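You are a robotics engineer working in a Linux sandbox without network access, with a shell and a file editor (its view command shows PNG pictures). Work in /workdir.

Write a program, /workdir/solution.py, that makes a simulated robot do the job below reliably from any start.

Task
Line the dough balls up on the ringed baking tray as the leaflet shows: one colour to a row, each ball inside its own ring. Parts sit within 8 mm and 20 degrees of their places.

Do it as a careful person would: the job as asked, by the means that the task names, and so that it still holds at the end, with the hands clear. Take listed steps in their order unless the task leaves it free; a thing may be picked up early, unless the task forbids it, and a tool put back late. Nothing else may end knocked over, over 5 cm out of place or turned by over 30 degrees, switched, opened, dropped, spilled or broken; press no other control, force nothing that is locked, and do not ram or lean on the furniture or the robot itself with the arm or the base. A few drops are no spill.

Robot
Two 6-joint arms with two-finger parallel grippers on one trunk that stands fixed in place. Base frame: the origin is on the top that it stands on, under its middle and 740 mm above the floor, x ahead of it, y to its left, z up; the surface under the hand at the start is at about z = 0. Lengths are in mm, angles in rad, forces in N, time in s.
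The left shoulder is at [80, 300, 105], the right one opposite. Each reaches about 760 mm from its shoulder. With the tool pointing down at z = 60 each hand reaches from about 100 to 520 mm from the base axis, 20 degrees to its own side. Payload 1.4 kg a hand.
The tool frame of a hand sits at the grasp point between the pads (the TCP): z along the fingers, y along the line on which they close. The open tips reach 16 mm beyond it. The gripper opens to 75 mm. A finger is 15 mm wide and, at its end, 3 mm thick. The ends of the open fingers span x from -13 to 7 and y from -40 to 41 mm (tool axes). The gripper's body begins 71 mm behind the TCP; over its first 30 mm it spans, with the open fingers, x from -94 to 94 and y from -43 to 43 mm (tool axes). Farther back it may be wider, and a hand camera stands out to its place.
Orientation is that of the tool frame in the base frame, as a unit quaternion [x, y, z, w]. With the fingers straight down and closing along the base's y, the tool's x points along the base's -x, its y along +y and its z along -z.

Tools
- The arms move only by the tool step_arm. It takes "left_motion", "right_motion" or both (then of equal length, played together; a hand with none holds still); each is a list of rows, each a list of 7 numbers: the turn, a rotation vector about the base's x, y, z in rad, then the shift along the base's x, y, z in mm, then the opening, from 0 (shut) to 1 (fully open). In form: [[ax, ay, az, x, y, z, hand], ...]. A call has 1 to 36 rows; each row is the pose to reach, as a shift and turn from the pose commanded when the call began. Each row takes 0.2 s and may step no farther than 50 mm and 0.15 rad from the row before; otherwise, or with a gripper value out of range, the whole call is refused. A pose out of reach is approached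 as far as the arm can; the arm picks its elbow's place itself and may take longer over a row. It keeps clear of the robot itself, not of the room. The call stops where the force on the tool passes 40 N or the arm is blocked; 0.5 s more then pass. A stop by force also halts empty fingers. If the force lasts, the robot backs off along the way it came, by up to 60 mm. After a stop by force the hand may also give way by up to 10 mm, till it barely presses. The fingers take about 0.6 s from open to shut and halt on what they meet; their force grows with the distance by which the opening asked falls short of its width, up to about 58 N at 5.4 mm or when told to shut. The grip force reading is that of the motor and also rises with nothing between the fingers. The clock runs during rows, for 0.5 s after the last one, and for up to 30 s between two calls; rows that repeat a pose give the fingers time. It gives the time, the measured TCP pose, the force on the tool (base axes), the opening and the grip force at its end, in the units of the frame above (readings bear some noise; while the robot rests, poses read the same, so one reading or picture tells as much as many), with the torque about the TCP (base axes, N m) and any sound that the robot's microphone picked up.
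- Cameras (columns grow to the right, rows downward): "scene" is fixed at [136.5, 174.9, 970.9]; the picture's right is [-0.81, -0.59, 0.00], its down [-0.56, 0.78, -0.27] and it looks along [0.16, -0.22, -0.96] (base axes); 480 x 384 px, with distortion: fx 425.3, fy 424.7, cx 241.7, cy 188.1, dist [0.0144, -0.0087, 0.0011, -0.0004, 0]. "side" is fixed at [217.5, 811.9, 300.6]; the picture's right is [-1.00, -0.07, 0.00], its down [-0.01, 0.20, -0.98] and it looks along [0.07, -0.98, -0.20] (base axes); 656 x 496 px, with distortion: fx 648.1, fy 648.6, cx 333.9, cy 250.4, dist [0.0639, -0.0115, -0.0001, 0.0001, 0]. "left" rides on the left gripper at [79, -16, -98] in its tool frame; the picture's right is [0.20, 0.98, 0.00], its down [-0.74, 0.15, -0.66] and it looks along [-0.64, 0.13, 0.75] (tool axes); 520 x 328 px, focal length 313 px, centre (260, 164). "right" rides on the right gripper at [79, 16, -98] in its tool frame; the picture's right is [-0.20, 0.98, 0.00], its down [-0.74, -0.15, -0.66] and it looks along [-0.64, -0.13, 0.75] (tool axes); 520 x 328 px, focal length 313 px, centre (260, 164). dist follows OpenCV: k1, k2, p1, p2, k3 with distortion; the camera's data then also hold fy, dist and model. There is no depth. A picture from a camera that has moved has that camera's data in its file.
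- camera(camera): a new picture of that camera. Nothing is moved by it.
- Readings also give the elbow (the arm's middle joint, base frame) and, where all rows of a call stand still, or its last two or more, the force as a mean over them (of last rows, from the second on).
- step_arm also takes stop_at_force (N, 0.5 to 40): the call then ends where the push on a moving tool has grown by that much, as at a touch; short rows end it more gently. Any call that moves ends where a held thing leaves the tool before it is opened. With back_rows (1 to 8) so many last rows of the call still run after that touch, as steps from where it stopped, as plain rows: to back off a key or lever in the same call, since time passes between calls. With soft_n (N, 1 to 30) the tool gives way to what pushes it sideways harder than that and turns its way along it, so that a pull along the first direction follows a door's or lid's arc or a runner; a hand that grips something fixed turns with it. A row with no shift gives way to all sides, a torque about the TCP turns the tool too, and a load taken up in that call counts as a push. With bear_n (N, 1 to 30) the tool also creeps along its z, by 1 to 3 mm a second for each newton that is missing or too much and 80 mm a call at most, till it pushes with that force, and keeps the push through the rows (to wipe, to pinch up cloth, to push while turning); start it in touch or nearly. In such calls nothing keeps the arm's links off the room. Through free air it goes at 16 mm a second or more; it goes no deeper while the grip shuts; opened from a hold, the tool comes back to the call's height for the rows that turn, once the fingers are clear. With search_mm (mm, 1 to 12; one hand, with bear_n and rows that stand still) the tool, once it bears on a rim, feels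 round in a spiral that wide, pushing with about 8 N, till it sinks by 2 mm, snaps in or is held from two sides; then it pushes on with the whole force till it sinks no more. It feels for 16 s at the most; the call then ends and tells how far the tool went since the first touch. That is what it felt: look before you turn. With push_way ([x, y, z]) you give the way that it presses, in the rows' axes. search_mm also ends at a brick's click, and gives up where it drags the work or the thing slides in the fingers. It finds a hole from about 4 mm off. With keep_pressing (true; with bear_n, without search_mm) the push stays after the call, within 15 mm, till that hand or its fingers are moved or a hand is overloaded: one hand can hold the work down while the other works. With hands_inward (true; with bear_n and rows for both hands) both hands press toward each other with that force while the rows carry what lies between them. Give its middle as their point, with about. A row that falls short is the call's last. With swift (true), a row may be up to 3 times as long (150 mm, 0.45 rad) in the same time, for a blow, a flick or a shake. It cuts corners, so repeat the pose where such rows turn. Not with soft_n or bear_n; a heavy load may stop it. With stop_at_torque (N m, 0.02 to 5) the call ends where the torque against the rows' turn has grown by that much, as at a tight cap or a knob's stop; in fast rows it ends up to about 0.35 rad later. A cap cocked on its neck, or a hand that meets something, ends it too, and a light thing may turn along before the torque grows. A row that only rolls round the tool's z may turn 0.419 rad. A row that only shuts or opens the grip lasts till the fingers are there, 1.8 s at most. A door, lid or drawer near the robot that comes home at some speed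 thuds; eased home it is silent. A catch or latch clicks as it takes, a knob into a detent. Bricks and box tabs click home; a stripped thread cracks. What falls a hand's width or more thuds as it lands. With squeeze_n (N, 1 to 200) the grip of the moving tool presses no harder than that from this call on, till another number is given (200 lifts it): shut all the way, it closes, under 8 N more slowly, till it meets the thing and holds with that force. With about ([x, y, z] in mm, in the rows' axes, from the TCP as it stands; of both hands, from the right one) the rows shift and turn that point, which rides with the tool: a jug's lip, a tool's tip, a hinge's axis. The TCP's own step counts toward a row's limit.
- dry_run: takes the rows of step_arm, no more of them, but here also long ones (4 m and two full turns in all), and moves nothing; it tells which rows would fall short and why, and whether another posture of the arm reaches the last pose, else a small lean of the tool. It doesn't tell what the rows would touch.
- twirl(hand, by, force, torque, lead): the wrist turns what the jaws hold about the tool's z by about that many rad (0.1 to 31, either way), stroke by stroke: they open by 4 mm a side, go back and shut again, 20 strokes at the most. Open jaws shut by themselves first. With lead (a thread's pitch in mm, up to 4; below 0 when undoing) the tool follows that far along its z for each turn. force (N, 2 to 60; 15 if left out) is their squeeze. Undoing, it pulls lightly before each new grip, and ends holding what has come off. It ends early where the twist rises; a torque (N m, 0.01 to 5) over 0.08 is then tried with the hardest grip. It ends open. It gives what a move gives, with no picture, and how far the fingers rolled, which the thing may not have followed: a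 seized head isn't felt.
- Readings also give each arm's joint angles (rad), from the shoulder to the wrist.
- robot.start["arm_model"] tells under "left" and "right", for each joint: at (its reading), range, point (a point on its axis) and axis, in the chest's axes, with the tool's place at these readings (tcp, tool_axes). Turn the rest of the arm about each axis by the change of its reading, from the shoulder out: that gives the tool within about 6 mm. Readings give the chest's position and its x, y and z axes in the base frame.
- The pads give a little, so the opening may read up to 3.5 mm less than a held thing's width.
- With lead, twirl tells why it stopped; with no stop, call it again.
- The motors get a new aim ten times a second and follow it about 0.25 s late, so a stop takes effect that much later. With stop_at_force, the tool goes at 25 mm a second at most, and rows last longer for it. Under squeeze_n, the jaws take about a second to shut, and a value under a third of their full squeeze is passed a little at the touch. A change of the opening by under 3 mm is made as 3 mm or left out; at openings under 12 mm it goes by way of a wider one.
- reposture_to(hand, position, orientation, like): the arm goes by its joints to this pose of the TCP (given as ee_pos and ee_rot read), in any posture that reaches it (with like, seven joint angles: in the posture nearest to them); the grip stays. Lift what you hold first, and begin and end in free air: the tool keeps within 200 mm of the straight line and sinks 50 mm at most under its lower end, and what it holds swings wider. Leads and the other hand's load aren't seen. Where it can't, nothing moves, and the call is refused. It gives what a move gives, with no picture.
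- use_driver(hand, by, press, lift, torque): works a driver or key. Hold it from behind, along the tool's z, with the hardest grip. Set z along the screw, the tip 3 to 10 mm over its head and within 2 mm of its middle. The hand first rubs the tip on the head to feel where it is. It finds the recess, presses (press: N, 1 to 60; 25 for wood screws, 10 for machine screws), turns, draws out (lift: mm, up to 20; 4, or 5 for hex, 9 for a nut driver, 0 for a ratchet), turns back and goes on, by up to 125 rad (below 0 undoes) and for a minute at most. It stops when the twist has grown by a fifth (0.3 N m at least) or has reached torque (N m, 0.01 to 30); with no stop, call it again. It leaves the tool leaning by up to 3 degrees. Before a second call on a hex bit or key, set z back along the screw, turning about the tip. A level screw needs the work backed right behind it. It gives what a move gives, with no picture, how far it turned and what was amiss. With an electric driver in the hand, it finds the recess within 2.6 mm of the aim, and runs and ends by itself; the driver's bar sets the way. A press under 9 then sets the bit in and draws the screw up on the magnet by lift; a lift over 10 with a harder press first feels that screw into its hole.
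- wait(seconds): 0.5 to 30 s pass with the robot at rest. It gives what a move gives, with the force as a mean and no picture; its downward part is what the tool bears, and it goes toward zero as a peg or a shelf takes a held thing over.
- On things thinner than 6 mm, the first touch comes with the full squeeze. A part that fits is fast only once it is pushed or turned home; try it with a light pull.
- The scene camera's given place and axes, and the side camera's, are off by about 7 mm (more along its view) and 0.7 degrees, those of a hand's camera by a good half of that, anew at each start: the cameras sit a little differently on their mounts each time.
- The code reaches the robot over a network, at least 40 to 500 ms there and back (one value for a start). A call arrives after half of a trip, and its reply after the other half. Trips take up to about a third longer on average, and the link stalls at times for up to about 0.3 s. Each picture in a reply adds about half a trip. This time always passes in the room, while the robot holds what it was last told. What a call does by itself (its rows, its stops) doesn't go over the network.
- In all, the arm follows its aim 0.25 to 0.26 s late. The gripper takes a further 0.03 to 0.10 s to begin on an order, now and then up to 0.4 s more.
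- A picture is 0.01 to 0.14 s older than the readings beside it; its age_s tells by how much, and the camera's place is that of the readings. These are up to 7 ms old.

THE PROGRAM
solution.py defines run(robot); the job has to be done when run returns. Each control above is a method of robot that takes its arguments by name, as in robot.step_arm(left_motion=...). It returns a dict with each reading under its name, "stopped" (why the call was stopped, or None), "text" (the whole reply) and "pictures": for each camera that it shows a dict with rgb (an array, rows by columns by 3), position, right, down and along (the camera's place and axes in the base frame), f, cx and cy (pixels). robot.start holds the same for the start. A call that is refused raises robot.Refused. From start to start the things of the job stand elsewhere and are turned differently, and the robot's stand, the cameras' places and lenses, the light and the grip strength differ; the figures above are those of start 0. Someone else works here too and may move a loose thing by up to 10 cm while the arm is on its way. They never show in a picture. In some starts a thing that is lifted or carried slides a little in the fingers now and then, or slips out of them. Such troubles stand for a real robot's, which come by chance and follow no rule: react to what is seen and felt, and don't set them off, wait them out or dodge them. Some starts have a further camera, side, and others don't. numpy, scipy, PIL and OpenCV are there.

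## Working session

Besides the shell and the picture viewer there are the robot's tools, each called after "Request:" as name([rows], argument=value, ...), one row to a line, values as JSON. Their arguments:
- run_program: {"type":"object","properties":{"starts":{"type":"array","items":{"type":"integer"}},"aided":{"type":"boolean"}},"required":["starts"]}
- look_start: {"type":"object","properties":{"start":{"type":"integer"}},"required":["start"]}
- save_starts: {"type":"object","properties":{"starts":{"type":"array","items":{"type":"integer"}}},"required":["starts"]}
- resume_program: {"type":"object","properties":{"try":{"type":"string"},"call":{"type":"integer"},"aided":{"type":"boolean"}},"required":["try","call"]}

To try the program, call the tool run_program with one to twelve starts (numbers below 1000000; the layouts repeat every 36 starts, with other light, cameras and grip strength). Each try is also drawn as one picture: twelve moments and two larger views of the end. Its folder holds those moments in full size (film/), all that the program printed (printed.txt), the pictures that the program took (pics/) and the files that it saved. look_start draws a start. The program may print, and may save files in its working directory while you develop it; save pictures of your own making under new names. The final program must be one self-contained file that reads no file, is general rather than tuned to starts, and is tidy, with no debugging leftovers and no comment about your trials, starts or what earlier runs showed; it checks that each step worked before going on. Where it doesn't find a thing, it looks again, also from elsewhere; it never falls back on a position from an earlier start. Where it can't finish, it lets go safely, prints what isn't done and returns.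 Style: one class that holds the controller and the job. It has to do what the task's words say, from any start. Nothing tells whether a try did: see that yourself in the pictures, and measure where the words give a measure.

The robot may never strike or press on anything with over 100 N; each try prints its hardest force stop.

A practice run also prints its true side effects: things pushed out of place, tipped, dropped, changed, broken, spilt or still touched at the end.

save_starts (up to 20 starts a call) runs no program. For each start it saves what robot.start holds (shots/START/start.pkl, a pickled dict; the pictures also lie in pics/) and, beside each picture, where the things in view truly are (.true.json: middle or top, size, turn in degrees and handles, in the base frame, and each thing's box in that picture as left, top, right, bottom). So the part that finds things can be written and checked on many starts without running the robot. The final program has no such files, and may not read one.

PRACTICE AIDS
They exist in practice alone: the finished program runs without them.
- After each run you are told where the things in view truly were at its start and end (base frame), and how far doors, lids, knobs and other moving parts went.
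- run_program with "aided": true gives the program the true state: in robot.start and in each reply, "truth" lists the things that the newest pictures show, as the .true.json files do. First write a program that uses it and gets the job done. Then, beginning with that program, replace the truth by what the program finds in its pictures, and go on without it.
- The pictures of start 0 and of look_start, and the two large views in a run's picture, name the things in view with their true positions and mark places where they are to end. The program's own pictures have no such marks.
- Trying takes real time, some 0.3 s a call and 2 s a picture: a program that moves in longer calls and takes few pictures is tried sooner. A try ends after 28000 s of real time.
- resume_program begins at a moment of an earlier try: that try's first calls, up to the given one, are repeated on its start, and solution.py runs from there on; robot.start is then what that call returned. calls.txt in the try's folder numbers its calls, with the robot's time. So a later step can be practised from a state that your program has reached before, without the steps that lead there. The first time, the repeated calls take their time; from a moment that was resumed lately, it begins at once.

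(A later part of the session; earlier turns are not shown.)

```bash
cd /workdir; wc -l dev/job.py; sed -n 1,420p dev/job.py
```

```text
1056 dev/job.py
"""Lines the dough balls up on the ringed baking tray, one colour to a row.

The scene camera gives a coarse map of the trays and the balls. Each pick and
each set-down is then steered by the camera on the hand. A ball that no arm can
take all the way is put down where both arms reach, and the other arm takes it on.
Lengths are in mm and angles in rad. A stance is (x, y, z, lean, roll): the TCP,
how far the fingers point away from the arm's base, and their turn about themselves.
"""
from itertools import product
from types import SimpleNamespace as Record

import cv2
import numpy as np
from numpy.linalg import norm
from scipy.ndimage import binary_fill_holes, gaussian_filter1d, map_coordinates, maximum_filter
from scipy.optimize import least_squares
from scipy.sparse.csgraph import connected_components
from scipy.spatial.transform import Rotation

UP = np.array([0.0, 0.0, 1.0])

# The leaflet: colours (with their hues) in the order of its steps, from the far row to the near one.
HUES = {"yellow": 13.0, "green": -29.0, "brown": 35.0}
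PER_ROW = 5
RING_COLOURS = [colour for colour in HUES for _ in range(PER_ROW)]

# The things.
BALL_AXES = np.array([13.4, 13.4, 12.5])
SQUEEZED_AXES = np.array([13.48, 12.75, 12.58])
FLOOR_Z, RIM_Z = 3.0, 29.0
BALL_Z = FLOOR_Z + BALL_AXES[2]
RING_RADIUS = 19.8
RING_GRID = np.array([[52.0 * i, 60.0 * j, 0.0] for j in (1, 0, -1) for i in range(-2, 3)])
RINGED_HALF = np.array([144.5, 109.5])
SUPPLY_HALF = np.array([140.0, 140.0])
IN_RING = 5.0

# The robot.
SIDES = {"left": 1, "right": -1}
SHOULDER_OUT, SHOULDER_Z = 20.0, 105.0
UPPER_ARM, FOREARM, HAND_LENGTH, TCP_OFFSET = 264.0, 252.3, 240.3, 44.0
WRIST_BEND = np.radians(12)
FULL_WIDTH = 75.0
LEAST_STEP, LEAST_STEP_ASKED = 3.0, 2.2
FINGERS_DOWN = Rotation.from_quat([0, 1, 0, 0])
FINGER_EDGE = [(-5, 16), (7, 16), (-13, 7), (-2, 7), (8, 7), (-20, 0), (-6, 0), (8, 0),
               (-25, -8), (-8, -8), (9, -8), (-33, -20), (9, -20)]
HAND_OUTLINE = [(-94, -45, -85), (-94, 0, -85), (-94, 45, -85), (-44, -60, -85), (-44, 60, -85),
                (8, -60, -85), (8, 60, -85), (50, 0, -110), (100, -20, -105), (100, 20, -105)]
# How near to its own base the left hand gets, by roll in degrees; the right hand is its mirror image.
NEAR_LIMIT = ((-105, -88, -60, -45, -30, -15, 0, 15, 33, 50, 70, 88, 105),
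              (152, 139, 129, 119, 108, 124, 164, 163, 136, 126, 132, 140, 153))
# By how much a hand may be turned otherwise than it reads.
YAW_ERRORS = np.radians(np.arange(-10, 11, 2))
TILT_ERRORS = list(product(np.radians([-5, -2.5, 0, 2.5, 5]), repeat=2))

# How a ball is handled. The grip squeezes it with about 1 N.
GRIP_POINT = np.array([-2.0, 0.0, 9.3])
OPEN_WIDTH, GRIP_WIDTH = 46.0, 25.5
LOW_Z, HOVER_Z, HIGH_Z = BALL_Z + GRIP_POINT[2], 70.0, 200.0
ATTITUDES = np.radians(list(product((-10, -5, 0, 5, 10, 16),
                                    (0, 15, -15, 33, -33, 50, -50, 70, -70, 88, -88, 105, -105))))
EXTRA_MOVE_COST = 3.0

# Poses about an arm's base: radius, azimuth (outward positive), height and lean.
PARKED = ((380.0, 2.35, HIGH_Z, 0.35), (280.0, 1.5, HIGH_Z, 0.35))
ASIDE = (280.0, 0.9, HIGH_Z, 0.35)
SEARCH = [(210.0, azimuth, 170.0, 0.0) for azimuth in (1.1, 0.4, -0.3, -0.9)]


class DoughBallJob:
    """The controller and the job. A step that goes wrong raises RuntimeError."""

    def __init__(self, robot):
        self.robot = robot
        self.reading = robot.start
        self.base = {hand: np.array(robot.start["arm_model"][hand]["point"][0][:2]) for hand in SIDES}
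        self.width = dict.fromkeys(SIDES, FULL_WIDTH)
        self.aim, self.stance, self.mount = {}, {}, {}
        for hand in SIDES:
            self.adopt_measured_pose(hand)
            self.mount[hand] = self.nominal_mount(hand)
        self.active = "left"
        self.ringed = self.supply = self.rings = self.clutter = self.held = None
        self.balls, self.fixes, self.penalties = [], [], []

    # ------------------------------------------------------------------ the job

    def run(self):
        try:
            self.prepare()
            self.work()
        except (RuntimeError, self.robot.Refused) as trouble:
            print(f"Cannot go on: {trouble}.")
            self.let_go()
        self.report()

    def prepare(self):
        self.park(PARKED[0])
        for hand in SIDES:
            self.calibrate_mount(hand)
        self.survey()
        if self.supply is None or self.rings is None:
            raise RuntimeError("the trays are nowhere to be seen")
        self.register_hands()

    def work(self):
        """Moves balls till a fresh survey finds nothing left to do."""
        setbacks, surveyed = 0, False
        for _ in range(100):
            move = self.next_move() if setbacks < 15 else None
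            if move is None and surveyed:
                return
            surveyed = move is None or not self.attempt(move)
            if surveyed:
                setbacks += 1
                self.survey()
                if setbacks % 3 == 0 and move is not None and self.rings is not None:
                    self.register_hands()
        self.survey()

    def attempt(self, move):
        """Carries out one move; if it fails, lets go and makes that way of doing it less attractive."""
        place, attitude = move.ball.xy, move.pick
        try:
            self.pick(move)
            place, attitude = move.goal, move.place
            self.put_down(move.hand, move.goal, move.place, move.ring)
            return True
        except RuntimeError as trouble:
            print(f"Looking again: {trouble}.")
            alike = abs(ATTITUDES[:, 1] - ATTITUDES[attitude, 1]) < 0.4
            self.penalties.append(Record(hand=move.hand, xy=place, cost=1.5 * alike))
            self.let_go()
            return False

    def let_go(self):
        """Puts back what is still held, opens the fingers and lifts them clear."""
        hand = self.active
        try:
            if self.held is not None:
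                self.lift(hand)
                self.put_down(hand, self.held.ball.xy, self.held.attitude, None)
        except (RuntimeError, self.robot.Refused) as trouble:
            print(f"Could not put the ball back: {trouble}.")
        try:
            if self.held is not None:
                low = LOW_Z + 2 + self.offset(hand, self.stance[hand][:2])[2]
                self.shift(hand, (low - self.stance[hand][2]) * UP)
        except (RuntimeError, self.robot.Refused) as trouble:
            print(f"Could not lower the ball: {trouble}.")
        self.held = None
        try:
            self.release(hand)
            self.lift(hand)
        except (RuntimeError, self.robot.Refused) as trouble:
            print(f"Could not lift the hand: {trouble}.")

    def report(self):
        missing = [RING_COLOURS[ring] for ring in self.empty_rings()]
        if not missing:
            print("Done: each ball lies in a ring of its colour's row.")
        for colour in HUES:
            if colour in missing:
                print(f"Not done: the {colour} row lacks {missing.count(colour)} of its {PER_ROW} balls.")

    # ------------------------------------------------------------------ picking and putting down

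    def pick(self, move):
        hand, ball = move.hand, move.ball
        self.travel({hand: self.stance_over(hand, ball.xy, move.pick)})
        view = self.look(hand)
        centre = self.identify(view, ball)
        height = BALL_Z + self.offset(hand, ball.xy)[2]
        for _ in range(8):
            centre = self.at_height(view, centre, np.clip(centre[2], height - 9, height + 9))
            miss = centre - view.tcp - view.turn.apply(GRIP_POINT)
            if (abs(view.turn.inv().apply(miss)) < (2.5, 2.5, 2.0)).all():
                break
            self.close_in(hand, miss, pause_height=20.0)
            view = self.look(hand)
            centre = self.follow(view, ball.colour, centre)
        else:
            raise RuntimeError(f"the fingers do not come to rest round the {ball.colour} ball")
        self.fixes.append(Record(hand=hand, xy=ball.xy, offset=centre - np.r_[ball.xy, BALL_Z]))
        self.grip(hand)
        in_tool = view.turn.inv().apply(centre - view.tcp) * (1, 0, 1)
        self.held = Record(ball=ball, attitude=move.pick, in_tool=in_tool, gripped_at=in_tool[0])
        self.lift(hand)

    def put_down(self, hand, goal, attitude, ring):
        """Sets the held ball down at goal on the map, by the printed ring if there is one."""
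        ball = self.held.ball
        self.travel({hand: self.stance_over(hand, goal, attitude)})
        view = self.look(hand)
        centre = self.find_held_ball(view)
        rest = np.r_[goal, BALL_Z] + self.local_offset(view, goal)
        if ring is not None:
            tray = self.find_ring(view, ring, rest - BALL_AXES[2] * UP)
            rest = tray.origin + BALL_AXES[2] * tray.turn.apply(UP)
        for other in self.find_balls(view):
            apart = norm(self.project(view, other.centre) - self.project(view, centre))
            if other.roundness > 0.5 and apart > 18 and norm(other.centre - rest) < 33:
                raise RuntimeError("another ball lies where this one is to go")
        floor = -np.inf
        for count in range(8):
            rest[2] = max(rest[2], floor)
            depth = self.held.in_tool[2]
            miss = rest + max(1.2, GRIP_POINT[2] + 0.5 - depth) * UP - centre
            if norm(miss[:2]) < 2.0 + 0.3 * count and -1.5 - 0.4 * count < miss[2] < 1.5 + 0.2 * count:
                break
            self.close_in(hand, miss, pause_height=12.0)
            view = self.look(hand)
            centre = self.find_held_ball(view)
            if ring is not None:
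                tray = self.follow_ring(view, ring, tray)
                rest = tray.origin + BALL_AXES[2] * tray.turn.apply(UP)
            # A ball that is pushed up between the fingers has met the floor.
            if self.held.in_tool[2] < depth - 1.2 and centre[2] < rest[2] + 6:
                floor = centre[2]
        else:
            raise RuntimeError(f"the {ball.colour} ball does not come to rest over its place")
        self.release(hand)
        self.held, ball.xy = None, goal
        self.lift(hand)
        view = self.look(hand)
        centre = self.follow(view, ball.colour, rest)
        if ring is not None:
            self.fixes.append(Record(hand=hand, xy=goal, offset=rest - np.r_[goal, BALL_Z]))
            tray = self.follow_ring(view, ring, tray)
            rest = tray.origin + BALL_AXES[2] * tray.turn.apply(UP)
            centre = self.at_height(view, centre, rest[2])
        ball.xy = goal + (centre - rest)[:2]

    def close_in(self, hand, miss, pause_height):
        """One step toward a place below; it pauses above it till the hand is well over it."""
        across, drop = norm(miss[:2]), -miss[2]
        stay = 0.0
        if drop > pause_height + 10 or (across > 7 and drop > 5):
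            stay = min(drop, pause_height)
        gain = 1.0 if drop - stay > 5 else 0.75
        self.shift(hand, gain * (miss + stay * UP))

    def lift(self, hand):
        """Straight up: the joints' friction pushes a rising hand outward, so it aims a little inward."""
        rise = HOVER_Z - self.stance[hand][2]
        if rise > 5:
            inward = self.base[hand] - self.stance[hand][:2]
            self.shift(hand, np.r_[3 * inward / norm(inward), rise])

    def identify(self, view, ball):
        """The middle of this ball in a hand's view, provided its neighbours lie as the map has them."""
        seen = [other for other in self.find_balls(view) if other.roundness > 0.6]
        expected = ball.xy + self.local_offset(view, ball.xy)[:2]
        matches = [other for other in seen if other.colour == ball.colour and norm(other.centre[:2] - expected) < 25]
        if not matches:
            raise RuntimeError(f"the {ball.colour} ball is no longer where it was")
        centre = min(matches, key=lambda other: norm(other.centre[:2] - expected)).centre
        for other in seen:
            apart = (other.centre - centre)[:2]
            if norm(apart) < 50 and all(norm(known.xy - ball.xy - apart) > 12 for known in self.balls):
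                raise RuntimeError(f"another ball has come near the {ball.colour} one")
        return centre

    def follow(self, view, colour, centre):
        """Finds a resting ball again. Its size gives its distance only roughly, so the old height counts too."""
        ball = self.refit_ball(view, centre, np.diag(BALL_AXES))
        if ball is None or ball.colour != colour or norm(ball.centre - centre) > 15:
            raise RuntimeError(f"the {colour} ball is no longer under the hand")
        return self.at_height(view, ball.centre, centre[2] + np.clip(0.6 * (ball.centre[2] - centre[2]), -2.5, 2.5))

    def find_held_ball(self, view):
        """The middle of the ball between the fingers, where it may have slid."""
        held = self.held
        centre = view.tcp + view.turn.apply(held.in_tool)
        ball = self.refit_ball(view, centre, view.turn.as_matrix() * SQUEEZED_AXES)
        if ball is None or ball.colour != held.ball.colour or norm(ball.centre - centre) > 20:
            if self.reading[f"{view.camera}_grasp_force"] > 0.5:
                return centre
            self.held = None
            raise RuntimeError(f"the {held.ball.colour} ball has left the fingers")
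        # A ball slides mostly along the fingers, so its bearing tells more than its size.
        eye, seen = view.turn.inv().apply([view.position - view.tcp, ball.centre - view.tcp])
        x = np.clip(held.gripped_at, seen[0] - 2.5, seen[0] + 2.5)
        held.in_tool = eye + (seen - eye) * (x - eye[0]) / (seen[0] - eye[0])
        return view.tcp + view.turn.apply(held.in_tool)

    def find_ring(self, view, ring, expected):
        """The pose of the tray about this ring, provided it lies as the map has it."""
        lines, grid = self.dark_lines(view), RING_GRID - RING_GRID[ring]
        tray = self.search_rings(view, lines, expected, 140, grid, self.ringed.yaw + YAW_ERRORS, TILT_ERRORS, near=22)
        if norm(tray.origin - expected) > 22:
            raise RuntimeError("the ringed tray is no longer where it was")
        return self.follow_ring(view, ring, tray)

    def follow_ring(self, view, ring, tray):
        tray = self.fit_rings(view, self.dark_lines(view), RING_GRID - RING_GRID[ring], tray.origin, tray.turn)
        missed = tray.found[ring] < 0.5 * tray.visible[ring] - 0.15
        if missed or tray.found.sum() < max(0.8, 0.5 * tray.visible[tray.visible > 0.7].sum()):
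            raise RuntimeError("the rings are not where they were")
        return tray

    # ------------------------------------------------------------------ the map

    def viewpoints(self):
        """Views of the table: from the scene camera with the arms out of the way, then from the hands."""
        for pose in PARKED:
            self.park(pose)
            yield self.look("scene")
        for hand in SIDES:
            for pose in SEARCH:
                self.travel({hand: self.stance_at(hand, *pose)})
                yield self.look(hand)
            self.travel({hand: self.stance_at(hand, *PARKED[0])})

    def survey(self):
        """Maps the trays and the balls anew, from as many viewpoints as it takes."""
        self.balls, self.rings = [], None
        for view in self.viewpoints():
            seen = [Record(colour=ball.colour, roundness=ball.roundness, xy=self.on_map(view, ball.centre, BALL_Z))
                    for ball in self.find_balls(view) if ball.roundness > 0.6]
            if self.supply is None:
                self.map_supply_tray(seen)
            if self.rings is None:
                self.map_ringed_tray(view)
            if self.supply is not None:
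                self.map_balls(seen, 12 if view.camera == "scene" else 40)
            if self.rings is not None and len(self.balls) == len(RING_GRID):
                break
        self.park(PARKED[0])

    def on_map(self, view, point, z):
        xy = self.at_height(view, point, z)[:2]
        return xy - self.offset(view.camera, xy)[:2] if view.camera in SIDES else xy

    def map_supply_tray(self, seen):
        """The balls start evenly spread over their tray, so their outline gives its middle and turn."""
        if len(seen) < 12:
            return
        places = np.array([ball.xy for ball in seen], np.float32)
        _, labels = connected_components(norm(places[:, None] - places, axis=2) < 80)
        batch = places[labels == np.bincount(labels).argmax()]
        if len(batch) < 12:
            return
        outlines = [cv2.minAreaRect(np.delete(batch, stray, 0)) for stray in range(len(batch))]
        centre, _, degrees = min(outlines, key=lambda outline: outline[1][0] * outline[1][1])
        self.supply = Record(centre=np.array(centre), yaw=np.radians(degrees), half=SUPPLY_HALF)

    def map_ringed_tray(self, view):
        lines = self.dark_lines(view)
        middle, half = (view.tcp[:2], 400) if view.camera in SIDES else ((300, 0), 800)
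        guess = self.search_rings(view, lines, np.r_[middle, FLOOR_Z], half, RING_GRID,
                                  np.radians(np.arange(0, 180, 2)), [(0, 0)])
        tray = self.fit_rings(view, lines, RING_GRID, guess.origin, guess.turn)
        if np.sum(tray.found > 0.45) < 10 or not self.spans_grid(tray.found > 0.45):
            return
        rings = np.array([self.on_map(view, ring, FLOOR_Z) for ring in tray.origin + tray.turn.apply(RING_GRID)])
        centre = rings.mean(0)
        # The tray is the same both ways round: the first row is the far one, and stays the same row.
        ahead = centre if self.ringed is None else self.ringed.first_row
        if (rings[:PER_ROW].mean(0) - centre) @ ahead < 0:
            rings = rings[::-1]
        along = rings[PER_ROW - 1::PER_ROW].mean(0) - rings[::PER_ROW].mean(0)
        self.rings = rings
        self.ringed = Record(centre=centre, yaw=np.arctan2(along[1], along[0]), half=RINGED_HALF,
                             first_row=rings[:PER_ROW].mean(0) - centre)

    @staticmethod
    def spans_grid(found):
        """The grid's place is sure only if some ring of each row and of each column was seen."""
        found = found.reshape(len(HUES), PER_ROW)
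        return found.any(0).all() and found.any(1).all()

    def map_balls(self, seen, same_within):
        """Takes the likeliest balls of each colour; what else looks like dough at first sight never counts."""
        def stray(ball):
            return max(0.0, min(self.outside(tray, ball.xy) for tray in self.trays()))

        for ball in sorted(seen, key=lambda ball: stray(ball) + 100 * (1 - ball.roundness)):
            alike = [known for known in self.balls if known.colour == ball.colour]
            known = alike + [other for other in self.clutter or [] if other.colour == ball.colour]
            likely = stray(ball) == 0 or (stray(ball) < 150 and ball.roundness > 0.85)
            if likely and len(alike) < PER_ROW and all(norm(ball.xy - other.xy) > same_within for other in known):
                self.balls.append(ball)
        if self.clutter is None:
            self.clutter = [ball for ball in seen if stray(ball) > 0 and all(ball is not known for known in self.balls)]

    def register_hands(self):
        """Learns how far each hand's readings lie from the map, provided nothing is moved meanwhile."""
        for _ in range(3):
            fixes, rings, balls = self.fixes, self.rings, self.balls
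            for hand, tray in product(SIDES, self.trays()):
                self.register_at(hand, tray)
            self.survey()
            stayed = [any(norm(ball.xy - old.xy) < 6 for old in balls) for ball in self.balls]
            if self.rings is None or (norm(self.rings - rings, axis=1).max() < 6 and stayed.count(False) < 3):
                return
            self.fixes = fixes

    def register_at(self, hand, tray):
        """Looks at a tray from a hand that can reach it, and finds the hand's place by the rings or the balls."""
        radius, azimuth = self.polar(hand, tray.centre)
        for back in (70, 120, 20) if radius < 620 else ():
            stance = self.stance_at(hand, np.clip(radius - back, 200, 440), SIDES[hand] * azimuth, 100.0, 0.0)
            self.take_over(hand)
            self.travel({hand: stance})
            view = self.look(hand)
            offset = self.offset_by_rings(view) if tray is self.ringed else self.offset_by_balls(view, 75, 3)
            if offset is not None:
                others = [fix for fix in self.fixes if fix.hand != hand or self.outside(tray, fix.xy) > 0]
                self.fixes = others + [Record(hand=hand, xy=(view.tcp - offset)[:2], offset=offset)]
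                return

    def offset_by_rings(self, view):
        """The hand's offset from the map by the whole grid of rings; None if that is in doubt."""
        lines = self.dark_lines(view)
        middle = np.r_[self.ringed.centre, FLOOR_Z] + self.offset(view.camera, self.ringed.centre)
        tray = self.search_rings(view, lines, middle, 210, RING_GRID, self.ringed.yaw + YAW_ERRORS, TILT_ERRORS)
        tray = self.fit_rings(view, lines, RING_GRID, tray.origin, tray.turn)
        if not self.spans_grid(tray.found > 0.45) or norm(tray.origin - middle) > 75:
```

```bash
cd /workdir; sed -n 420,760p dev/job.py
```

```text
        if not self.spans_grid(tray.found > 0.45) or norm(tray.origin - middle) > 75:
            return None
        on_tray = Rotation.from_euler("z", self.ringed.yaw).apply(tray.turn.inv().apply(view.tcp - tray.origin))
        return view.tcp - on_tray - np.r_[self.ringed.centre, FLOOR_Z]

    def offset_by_balls(self, view, slack, least):
        """The hand's offset from the map by the pattern of the balls round it; None if too few of them fit."""
        carried = view.tcp + view.turn.apply(GRIP_POINT)
        seen = [ball for ball in self.find_balls(view) if ball.roundness > 0.7 and 25 < norm(ball.centre - carried) < 240]
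        pairs = [(known.xy, (ball.centre - view.tcp)[:2]) for known in self.balls for ball in seen
                 if known.colour == ball.colour and (self.held is None or known is not self.held.ball)]
        if not pairs:
            return None
        places, aways = np.transpose(pairs, (1, 0, 2))
        expected = self.offset(view.camera, view.tcp[:2])
        best = Record(score=-np.inf, count=0)
        for yaw in YAW_ERRORS:
            offsets = view.tcp[:2] + aways @ self.plane_turn(yaw) - places
            surprise = norm(offsets - expected[:2], axis=1) / slack
            agree = (norm(offsets[:, None] - offsets, axis=2) < 10) & (surprise < 1)
            for group in agree[agree.any(1)]:
                score = group.sum() - offsets[group].std(0).sum() / 10 - surprise[group].mean() / 2 - 2 * abs(yaw)
                if score > best.score:
                    offset = np.average(offsets[group], 0, 1 / (30 + norm(aways[group], axis=1)) ** 2)
                    best = Record(score=score, count=group.sum(), offset=np.r_[offset, expected[2]])
        return best.offset if best.count >= max(least, 0.5 * len(seen)) else None

    def local_offset(self, view, xy):
        offset = self.offset_by_balls(view, 28, 2)
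        return self.offset(view.camera, xy) if offset is None else offset

    def offset(self, hand, xy):
        """How far the hand's readings lie from the map here, going by the visits nearby."""
        if not self.fixes:
            return np.zeros(3)
        weights = [(1 if fix.hand == hand else 0.002) / (40 + norm(fix.xy - xy)) ** 3 for fix in self.fixes]
        return np.average([fix.offset for fix in self.fixes], 0, weights)

    def trays(self):
        return [tray for tray in (self.supply, self.ringed) if tray is not None]

    @staticmethod
    def plane_turn(yaw):
        """Row vectors times this matrix are turned by yaw."""
        return np.array([[np.cos(yaw), np.sin(yaw)], [-np.sin(yaw), np.cos(yaw)]])

    def outside(self, tray, xy):
        """How far points lie outside a tray's rim; below zero inside it."""
        return (abs((xy - tray.centre) @ self.plane_turn(-tray.yaw)) - tray.half).max(-1)

    def home_of(self, ball):
        """The ring of its own row that the ball lies in, if any."""
        if self.rings is None:
            return None
        distances = norm(self.rings - ball.xy, axis=1)
        ring = int(distances.argmin())
        return ring if distances[ring] < IN_RING and RING_COLOURS[ring] == ball.colour else None

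    def empty_rings(self):
        filled = [self.home_of(ball) for ball in self.balls]
        return [ring for ring in range(len(RING_GRID)) if ring not in filled]

    # ------------------------------------------------------------------ planning

    def next_move(self):
        """The next move for the first row that can be taken further, checked by dry runs."""
        for colour in HUES if self.rings is not None else ():
            for _ in range(40):
                move = self.plan_row(colour)
                if move is None:
                    break
                self.take_over(move.hand)
                if self.reaches(move.hand, move.ball.xy, move.pick) and self.reaches(move.hand, move.goal, move.place):
                    return move
        return None

    def plan_row(self, colour):
        """Each loose ball's cheapest way into the row; of these the cheapest, with the active hand first."""
        goals = [Record(xy=self.rings[ring], ring=ring) for ring in self.empty_rings() if RING_COLOURS[ring] == colour]
        loose = [ball for ball in self.balls if ball.colour == colour and self.home_of(ball) is None]
        if not goals or not loose:
            return None
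        cache, stages, moves = {}, None, []
        for ball in loose:
            move = self.cheapest_move(ball, goals, cache)
            if move.cost > EXTRA_MOVE_COST + 2:
                stages = stages or self.stages(colour, goals, cache)
                move = min(move, self.cheapest_relay(ball, stages, cache), key=lambda move: move.cost)
            moves.append(move)
        moves = [move for move in moves if np.isfinite(move.cost)]
        if not moves:
            return self.clear_the_way(goals, loose, cache)
        return min(moves, key=lambda move: move.cost + 10 * (move.hand != self.active))

    def cheapest_move(self, ball, goals, cache, hands=SIDES):
        """The best hand, goal and pair of attitudes; the ball must end as upright as it lay."""
        tilt = ATTITUDES[:, :1] * np.c_[np.cos(ATTITUDES[:, 1]), np.sin(ATTITUDES[:, 1])]
        tipping = np.degrees(norm(tilt[:, None] - tilt, axis=2))
        change = np.where(tipping < 10.5, (tipping / 6) ** 2, np.inf) + 0.15 * abs(ATTITUDES[:, 1:] - ATTITUDES[:, 1])
        best = Record(cost=np.inf)
        for hand in hands:
            pick = self.grip_costs(hand, ball.xy, [ball], cache)
            arrive = pick[:, None] + change
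            for goal in goals if np.isfinite(pick).any() else ():
                place = self.grip_costs(hand, goal.xy, [ball, getattr(goal, "occupant", None)], cache)
                total = arrive + place + getattr(goal, "onward", 0.0)
                first, second = np.unravel_index(total.argmin(), total.shape)
                if total[first, second] < best.cost:
                    best = Record(cost=total[first, second], hand=hand, ball=ball, pick=first, place=second,
                                  goal=goal.xy, ring=goal.ring, stage=goal)
        return best

    def free_spots(self, colour):
        """Places on either tray where a ball of this colour can wait."""
        grid = np.array(list(product(np.linspace(-104, 104, 14), repeat=2))) @ self.plane_turn(self.supply.yaw)
        spots = [Record(xy=xy, ring=None) for xy in self.supply.centre + grid]
        spots += [Record(xy=xy, ring=ring) for ring, xy in enumerate(self.rings) if RING_COLOURS[ring] != colour]
        return [spot for spot in spots if all(norm(spot.xy - ball.xy) > 44 for ball in self.balls)]

    def stages(self, colour, goals, cache):
        """Places from which a ball gets into the row in one move, with what that and clearing them costs."""
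        spots = self.free_spots(colour)
        for spot in spots:
            spot.onward = EXTRA_MOVE_COST + self.cheapest_move(spot, goals, cache).cost
        for ball in self.balls:
            if ball.colour == colour and self.home_of(ball) is not None:
                first = self.cheapest_move(ball, goals, cache)
                spots.append(Record(xy=ball.xy, ring=None, occupant=ball, first=first, onward=EXTRA_MOVE_COST + first.cost))
            elif ball.colour != colour and self.home_of(ball) is None:
                onward = self.cheapest_move(ball, goals, cache).cost
                if np.isfinite(onward):
                    first = self.move_aside(ball, goals, cache)
                    spots.append(Record(xy=ball.xy, ring=None, occupant=ball, first=first,
                                        onward=2 * EXTRA_MOVE_COST + first.cost + onward))
        return [spot for spot in spots if np.isfinite(spot.onward)]

    def cheapest_relay(self, ball, stages, cache):
        """The first move of the ball's best way by a stage: its own, or that of the ball lying there."""
        move = self.cheapest_move(ball, stages, cache)
        if np.isfinite(move.cost) and hasattr(move.stage, "first"):
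            return Record(**{**vars(move.stage.first), "cost": move.cost})
        return move

    def move_aside(self, ball, goals, cache):
        spots = [spot for spot in self.free_spots(ball.colour) if all(norm(spot.xy - goal.xy) > 45 for goal in goals)]
        return self.cheapest_move(ball, spots, cache)

    def clear_the_way(self, goals, loose, cache):
        """Moves aside a ball that lies too near an empty ring or a ball that is wanted."""
        moves = [self.move_aside(ball, goals, cache) for ball in self.balls
                 if any(ball is not other and norm(ball.xy - other.xy) < 42 for other in goals + loose)]
        return min((move for move in moves if np.isfinite(move.cost)), key=lambda move: move.cost, default=None)

    def grip_costs(self, hand, xy, ignored, cache):
        """How awkward each attitude is for holding a ball at xy; infinite where it cannot be done."""
        near = [ball for ball in self.balls if norm(ball.xy - xy) < 75 and all(ball is not other for other in ignored)]
        key = (hand, *xy, *map(id, near))
        if key not in cache:
            cache[key] = self.reach_costs(hand, xy)
            if np.isfinite(cache[key]).any():
                cache[key] += self.clearance_costs(hand, xy, near)
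        return cache[key]

    @staticmethod
    def tightness(room, least, enough, scale):
        return np.where(room < least, np.inf, (np.maximum(enough - room, 0) / scale) ** 2)

    def reach_costs(self, hand, xy):
        lean, roll = ATTITUDES.T
        radius, _ = self.polar(hand, xy + self.offset(hand, xy)[:2])
        nearest = np.interp(np.degrees(SIDES[hand] * roll), *NEAR_LIMIT) + lean * (50 + 70 * np.cos(roll) ** 4)
        return (self.tightness(self.farthest(HOVER_Z, lean, roll) - radius, 5, 55, 25)
                + self.tightness(radius - nearest, -4, 45, 22)
                + (max(radius - 430, 0) / 60) ** 2
                + (lean / 0.25) ** 2 + (lean * np.sin(roll) / 0.07) ** 2 + (roll / 2) ** 2
                + sum(item.cost for item in self.penalties if item.hand == hand and norm(item.xy - xy) < 15))

    def clearance_costs(self, hand, xy, near):
        """Keeps the open fingers off other balls and the rims, and the hand off the pole and the other base."""
        stances = np.c_[np.tile(np.r_[xy, LOW_Z], (len(ATTITUDES), 1)), ATTITUDES]
        turns = self.orientation(hand, stances).as_matrix().transpose(0, 2, 1)
        edge = [(x, side * (OPEN_WIDTH / 2 + out * (3 + 0.27 * (16 - z))), z)
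                for (x, z), side, out in product(FINGER_EDGE, (-1, 1), (0, 1))]
        fingers = np.r_[xy, BALL_Z] + (edge - GRIP_POINT) @ turns
        room = [norm(fingers - np.r_[ball.xy, BALL_Z], axis=2) - BALL_AXES[0] for ball in near]
        room += [np.hypot(self.outside(tray, fingers[..., :2]), np.maximum(fingers[..., 2] - RIM_Z, 0)) - 2
                 for tray in self.trays()]
        for tray in self.trays():
            across = self.outside(tray, fingers[..., :2]) * self.outside(tray, xy) < 0
            room.append(np.where(across & (fingers[..., 2] < RIM_Z), -1.0, np.inf))
        if any(norm(ball.xy - xy) < 24 for ball in near):
            return np.full(len(ATTITUDES), np.inf)
        body = (xy + self.offset(hand, xy)[:2]) + (np.array(HAND_OUTLINE, float) @ turns)[..., :2]
        posts = np.minimum(norm(body, axis=2), norm(body - self.base[hand] * (1, -1), axis=2) - 30)
        return self.tightness(np.min(room, (0, 2)), 0.5, 10, 3.5) + self.tightness(posts.min(1), 25, 70, 25)

    def reaches(self, hand, xy, attitude):
        """Asks the robot whether the hand gets there; if not, that attitude is ruled out there."""
        over = self.stance_over(hand, xy, attitude)
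        way = self.route(hand, over)
        low = over - np.r_[0, 0, HOVER_Z - LOW_Z + 2, 0, 0]
        inward = np.r_[self.base[hand] - over[:2], 0, 0, 0] / self.polar(hand, over)[0]
        stances = np.vstack([way[np.linspace(0, len(way) - 1, 24).astype(int)], low, low + 2 * inward])
        if "short" not in self.robot.dry_run(**{f"{hand}_motion": self.rows(hand, stances)})["text"]:
            return True
        self.penalties.append(Record(hand=hand, xy=xy, cost=np.where(np.arange(len(ATTITUDES)) == attitude, np.inf, 0)))
        return False

    # ------------------------------------------------------------------ moving

    def polar(self, hand, points):
        x, y = np.moveaxis(points[..., :2] - self.base[hand], -1, 0)
        return np.hypot(x, y), np.arctan2(y, x)

    def stance_at(self, hand, radius, azimuth, z, lean):
        xy = self.base[hand] + radius * np.array([np.cos(azimuth), SIDES[hand] * np.sin(azimuth)])
        return np.r_[xy, z, lean, 0.0]

    def stance_over(self, hand, xy, attitude):
        return np.r_[xy + self.offset(hand, xy)[:2], HOVER_Z, ATTITUDES[attitude]]

    def orientation(self, hand, stances):
        """The tool's turn at these stances, with the wrist in the plane of the arm."""
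        radius, azimuth = self.polar(hand, stances)
        lean, roll = stances[:, 3], stances[:, 4]
        heading = azimuth - np.arcsin(np.clip(TCP_OFFSET * np.sin(roll) / radius, -1, 1))
        return (Rotation.from_euler("ZY", np.c_[heading, -lean]) * FINGERS_DOWN
                * Rotation.from_rotvec(roll[:, None] * UP))

    @staticmethod
    def farthest(z, lean, roll):
        """The greatest distance of the TCP from the arm's base."""
        ahead, aside = TCP_OFFSET * np.cos(roll), TCP_OFFSET * np.sin(roll)
        height = z + ahead * np.sin(lean) + HAND_LENGTH * np.cos(lean) - SHOULDER_Z
        slope = np.minimum(np.arcsin(height / (UPPER_ARM + FOREARM)) - 0.15, WRIST_BEND + lean)
        upper = np.sqrt(np.maximum(UPPER_ARM ** 2 - (height - FOREARM * np.sin(slope)) ** 2, 0))
        wrist = SHOULDER_OUT + upper + FOREARM * np.cos(slope)
        return np.hypot(wrist - ahead * np.cos(lean) + HAND_LENGTH * np.sin(lean), aside)

    def leg(self, hand, start, goal):
        """Stances from start to goal: straight as seen from above, but bent to stay within reach."""
        share = np.linspace(0, 1, 100)
        stances = start + share[:, None] * (goal - start)
        (first, heading), (last, final) = self.polar(hand, start), self.polar(hand, goal)
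        sweep = min(abs(final - heading), 2.6) / np.pi
        radius = np.sinc(sweep) / ((1 - share) * np.sinc(sweep * (1 - share)) / first + share * np.sinc(sweep * share) / last)
        leeway = 2 * norm((goal - start) * (1, 1, 0, 100, 100)) * np.c_[share, 1 - share]
        inner = np.minimum(200 + 0.4 * np.maximum(stances[:, 2] - HOVER_Z, 0), ((first, last) + leeway).min(1))
        outer = np.maximum(self.farthest(*stances[:, 2:].T) - 15, ((first, last) - leeway).max(1))
        radius, azimuth = np.minimum(np.maximum(radius, inner), outer), heading + share * (final - heading)
        stances[:, :2] = self.base[hand] + radius[:, None] * np.c_[np.cos(azimuth), np.sin(azimuth)]
        return stances

    def route(self, hand, goal):
        """Low over the trays; to and from anywhere else by a swing high above the table."""
        start = self.stance[hand]
        points = [start, goal]
        if max(start[2], goal[2]) > 150:
            points[1:1] = [self.stance_at(hand, 280.0, SIDES[hand] * self.polar(hand, end)[1], HIGH_Z, 0.3)
                           for end in (start, goal) if end[2] <= 150]
        return np.vstack([self.leg(hand, *ends) for ends in zip(points, points[1:])])

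    def paced(self, hand, way, stride):
        """Picks one stance per row along the way, easing in and out."""
        turns = self.orientation(hand, way)
        effort = np.maximum(norm(np.diff(way[:, :3], axis=0), axis=1) / stride,
                            (turns[1:] * turns[:-1].inv()).magnitude() / 0.135)
        done = np.r_[0, np.cumsum(effort + 1e-6)]
        for count in range(1, 200):
            steps = np.minimum(1, np.minimum(0.45 * np.arange(1, count + 1), 0.3 * np.arange(count, 0, -1)))
            if steps.sum() >= done[-1]:
                break
        marks = np.cumsum(steps) / steps.sum() * done[-1]
        return np.array([np.interp(marks, done, column) for column in way.T]).T

    def travel(self, goals):
        self.go(lambda: {hand: self.paced(hand, self.route(hand, goal), 44.0) for hand, goal in goals.items()})

    def shift(self, hand, step):
        goal = self.stance[hand] + np.r_[step, 0, 0]
        self.go(lambda: {hand: self.paced(hand, np.linspace(self.stance[hand], goal, 10), 14.0)})

    def go(self, plan_ways):
        """Follows the planned ways. A light grip can feel like a lost ball, so then it looks, and goes on."""
        for _ in range(4):
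            fault = self.play(plan_ways())
            if not fault:
                return
            if "left the tool" not in fault:
                break
            if self.held is not None:
                self.find_held_ball(self.look(self.active))
        raise RuntimeError(f"the move was cut short ({fault})")

    def park(self, pose):
        goals = {hand: self.stance_at(hand, *pose) for hand in SIDES}
        for hand in SIDES:
            if norm(goals[hand] - self.stance[hand]) < 10:
                del goals[hand]
        if goals:
            self.travel(goals)

    def take_over(self, hand):
        """Gives the table to this hand; the other one steps aside."""
        for other in SIDES:
            if other != hand and self.stance[other][2] < 150:
                self.travel({other: self.stance_at(other, *ASIDE)})
        self.active, self.width[hand] = hand, OPEN_WIDTH

    def grip(self, hand):
        """Takes a ball without denting it.

        Fingers that meet a thing wider than the opening asked may snap at it. So they halt just short of the
        ball and take it with the gripper's least step, which goes farther than the step that is asked for.
        """
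        near = asked = GRIP_WIDTH + LEAST_STEP
        for _ in range(6):
            error = self.set_width(hand, asked) - near
            if abs(error) < 0.52 and self.set_width(hand, min(near + error, asked) - LEAST_STEP_ASKED) < GRIP_WIDTH + 1:
                return
            asked = near - np.clip(error, -0.3, 0.3)
            self.set_width(hand, near + 8)
        raise RuntimeError("the fingers do not close on the ball")

    def release(self, hand):
        if not any(self.set_width(hand, OPEN_WIDTH) > OPEN_WIDTH - 3 for _ in range(3)):
            raise RuntimeError("the fingers do not open")

    def set_width(self, hand, width):
        """Moves the fingers where they stand, and tells how wide they are then."""
        self.width[hand] = width
        self.reading = self.robot.step_arm(**{f"{hand}_motion": [[0.0] * 6 + [float(width) / FULL_WIDTH]] * 2})
        if self.reading["stopped"]:
            self.adopt_measured_pose(hand)
        return self.reading[f"{hand}_grip_width"]

    def rows(self, hand, stances):
        """Rows from the present aim; their rotation vectors run on smoothly past half a turn."""
        position, rotation = self.aim[hand]
        turns = (self.orientation(hand, stances) * rotation.inv()).as_rotvec()
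        for before, turn in zip(turns, turns[1:]):
```

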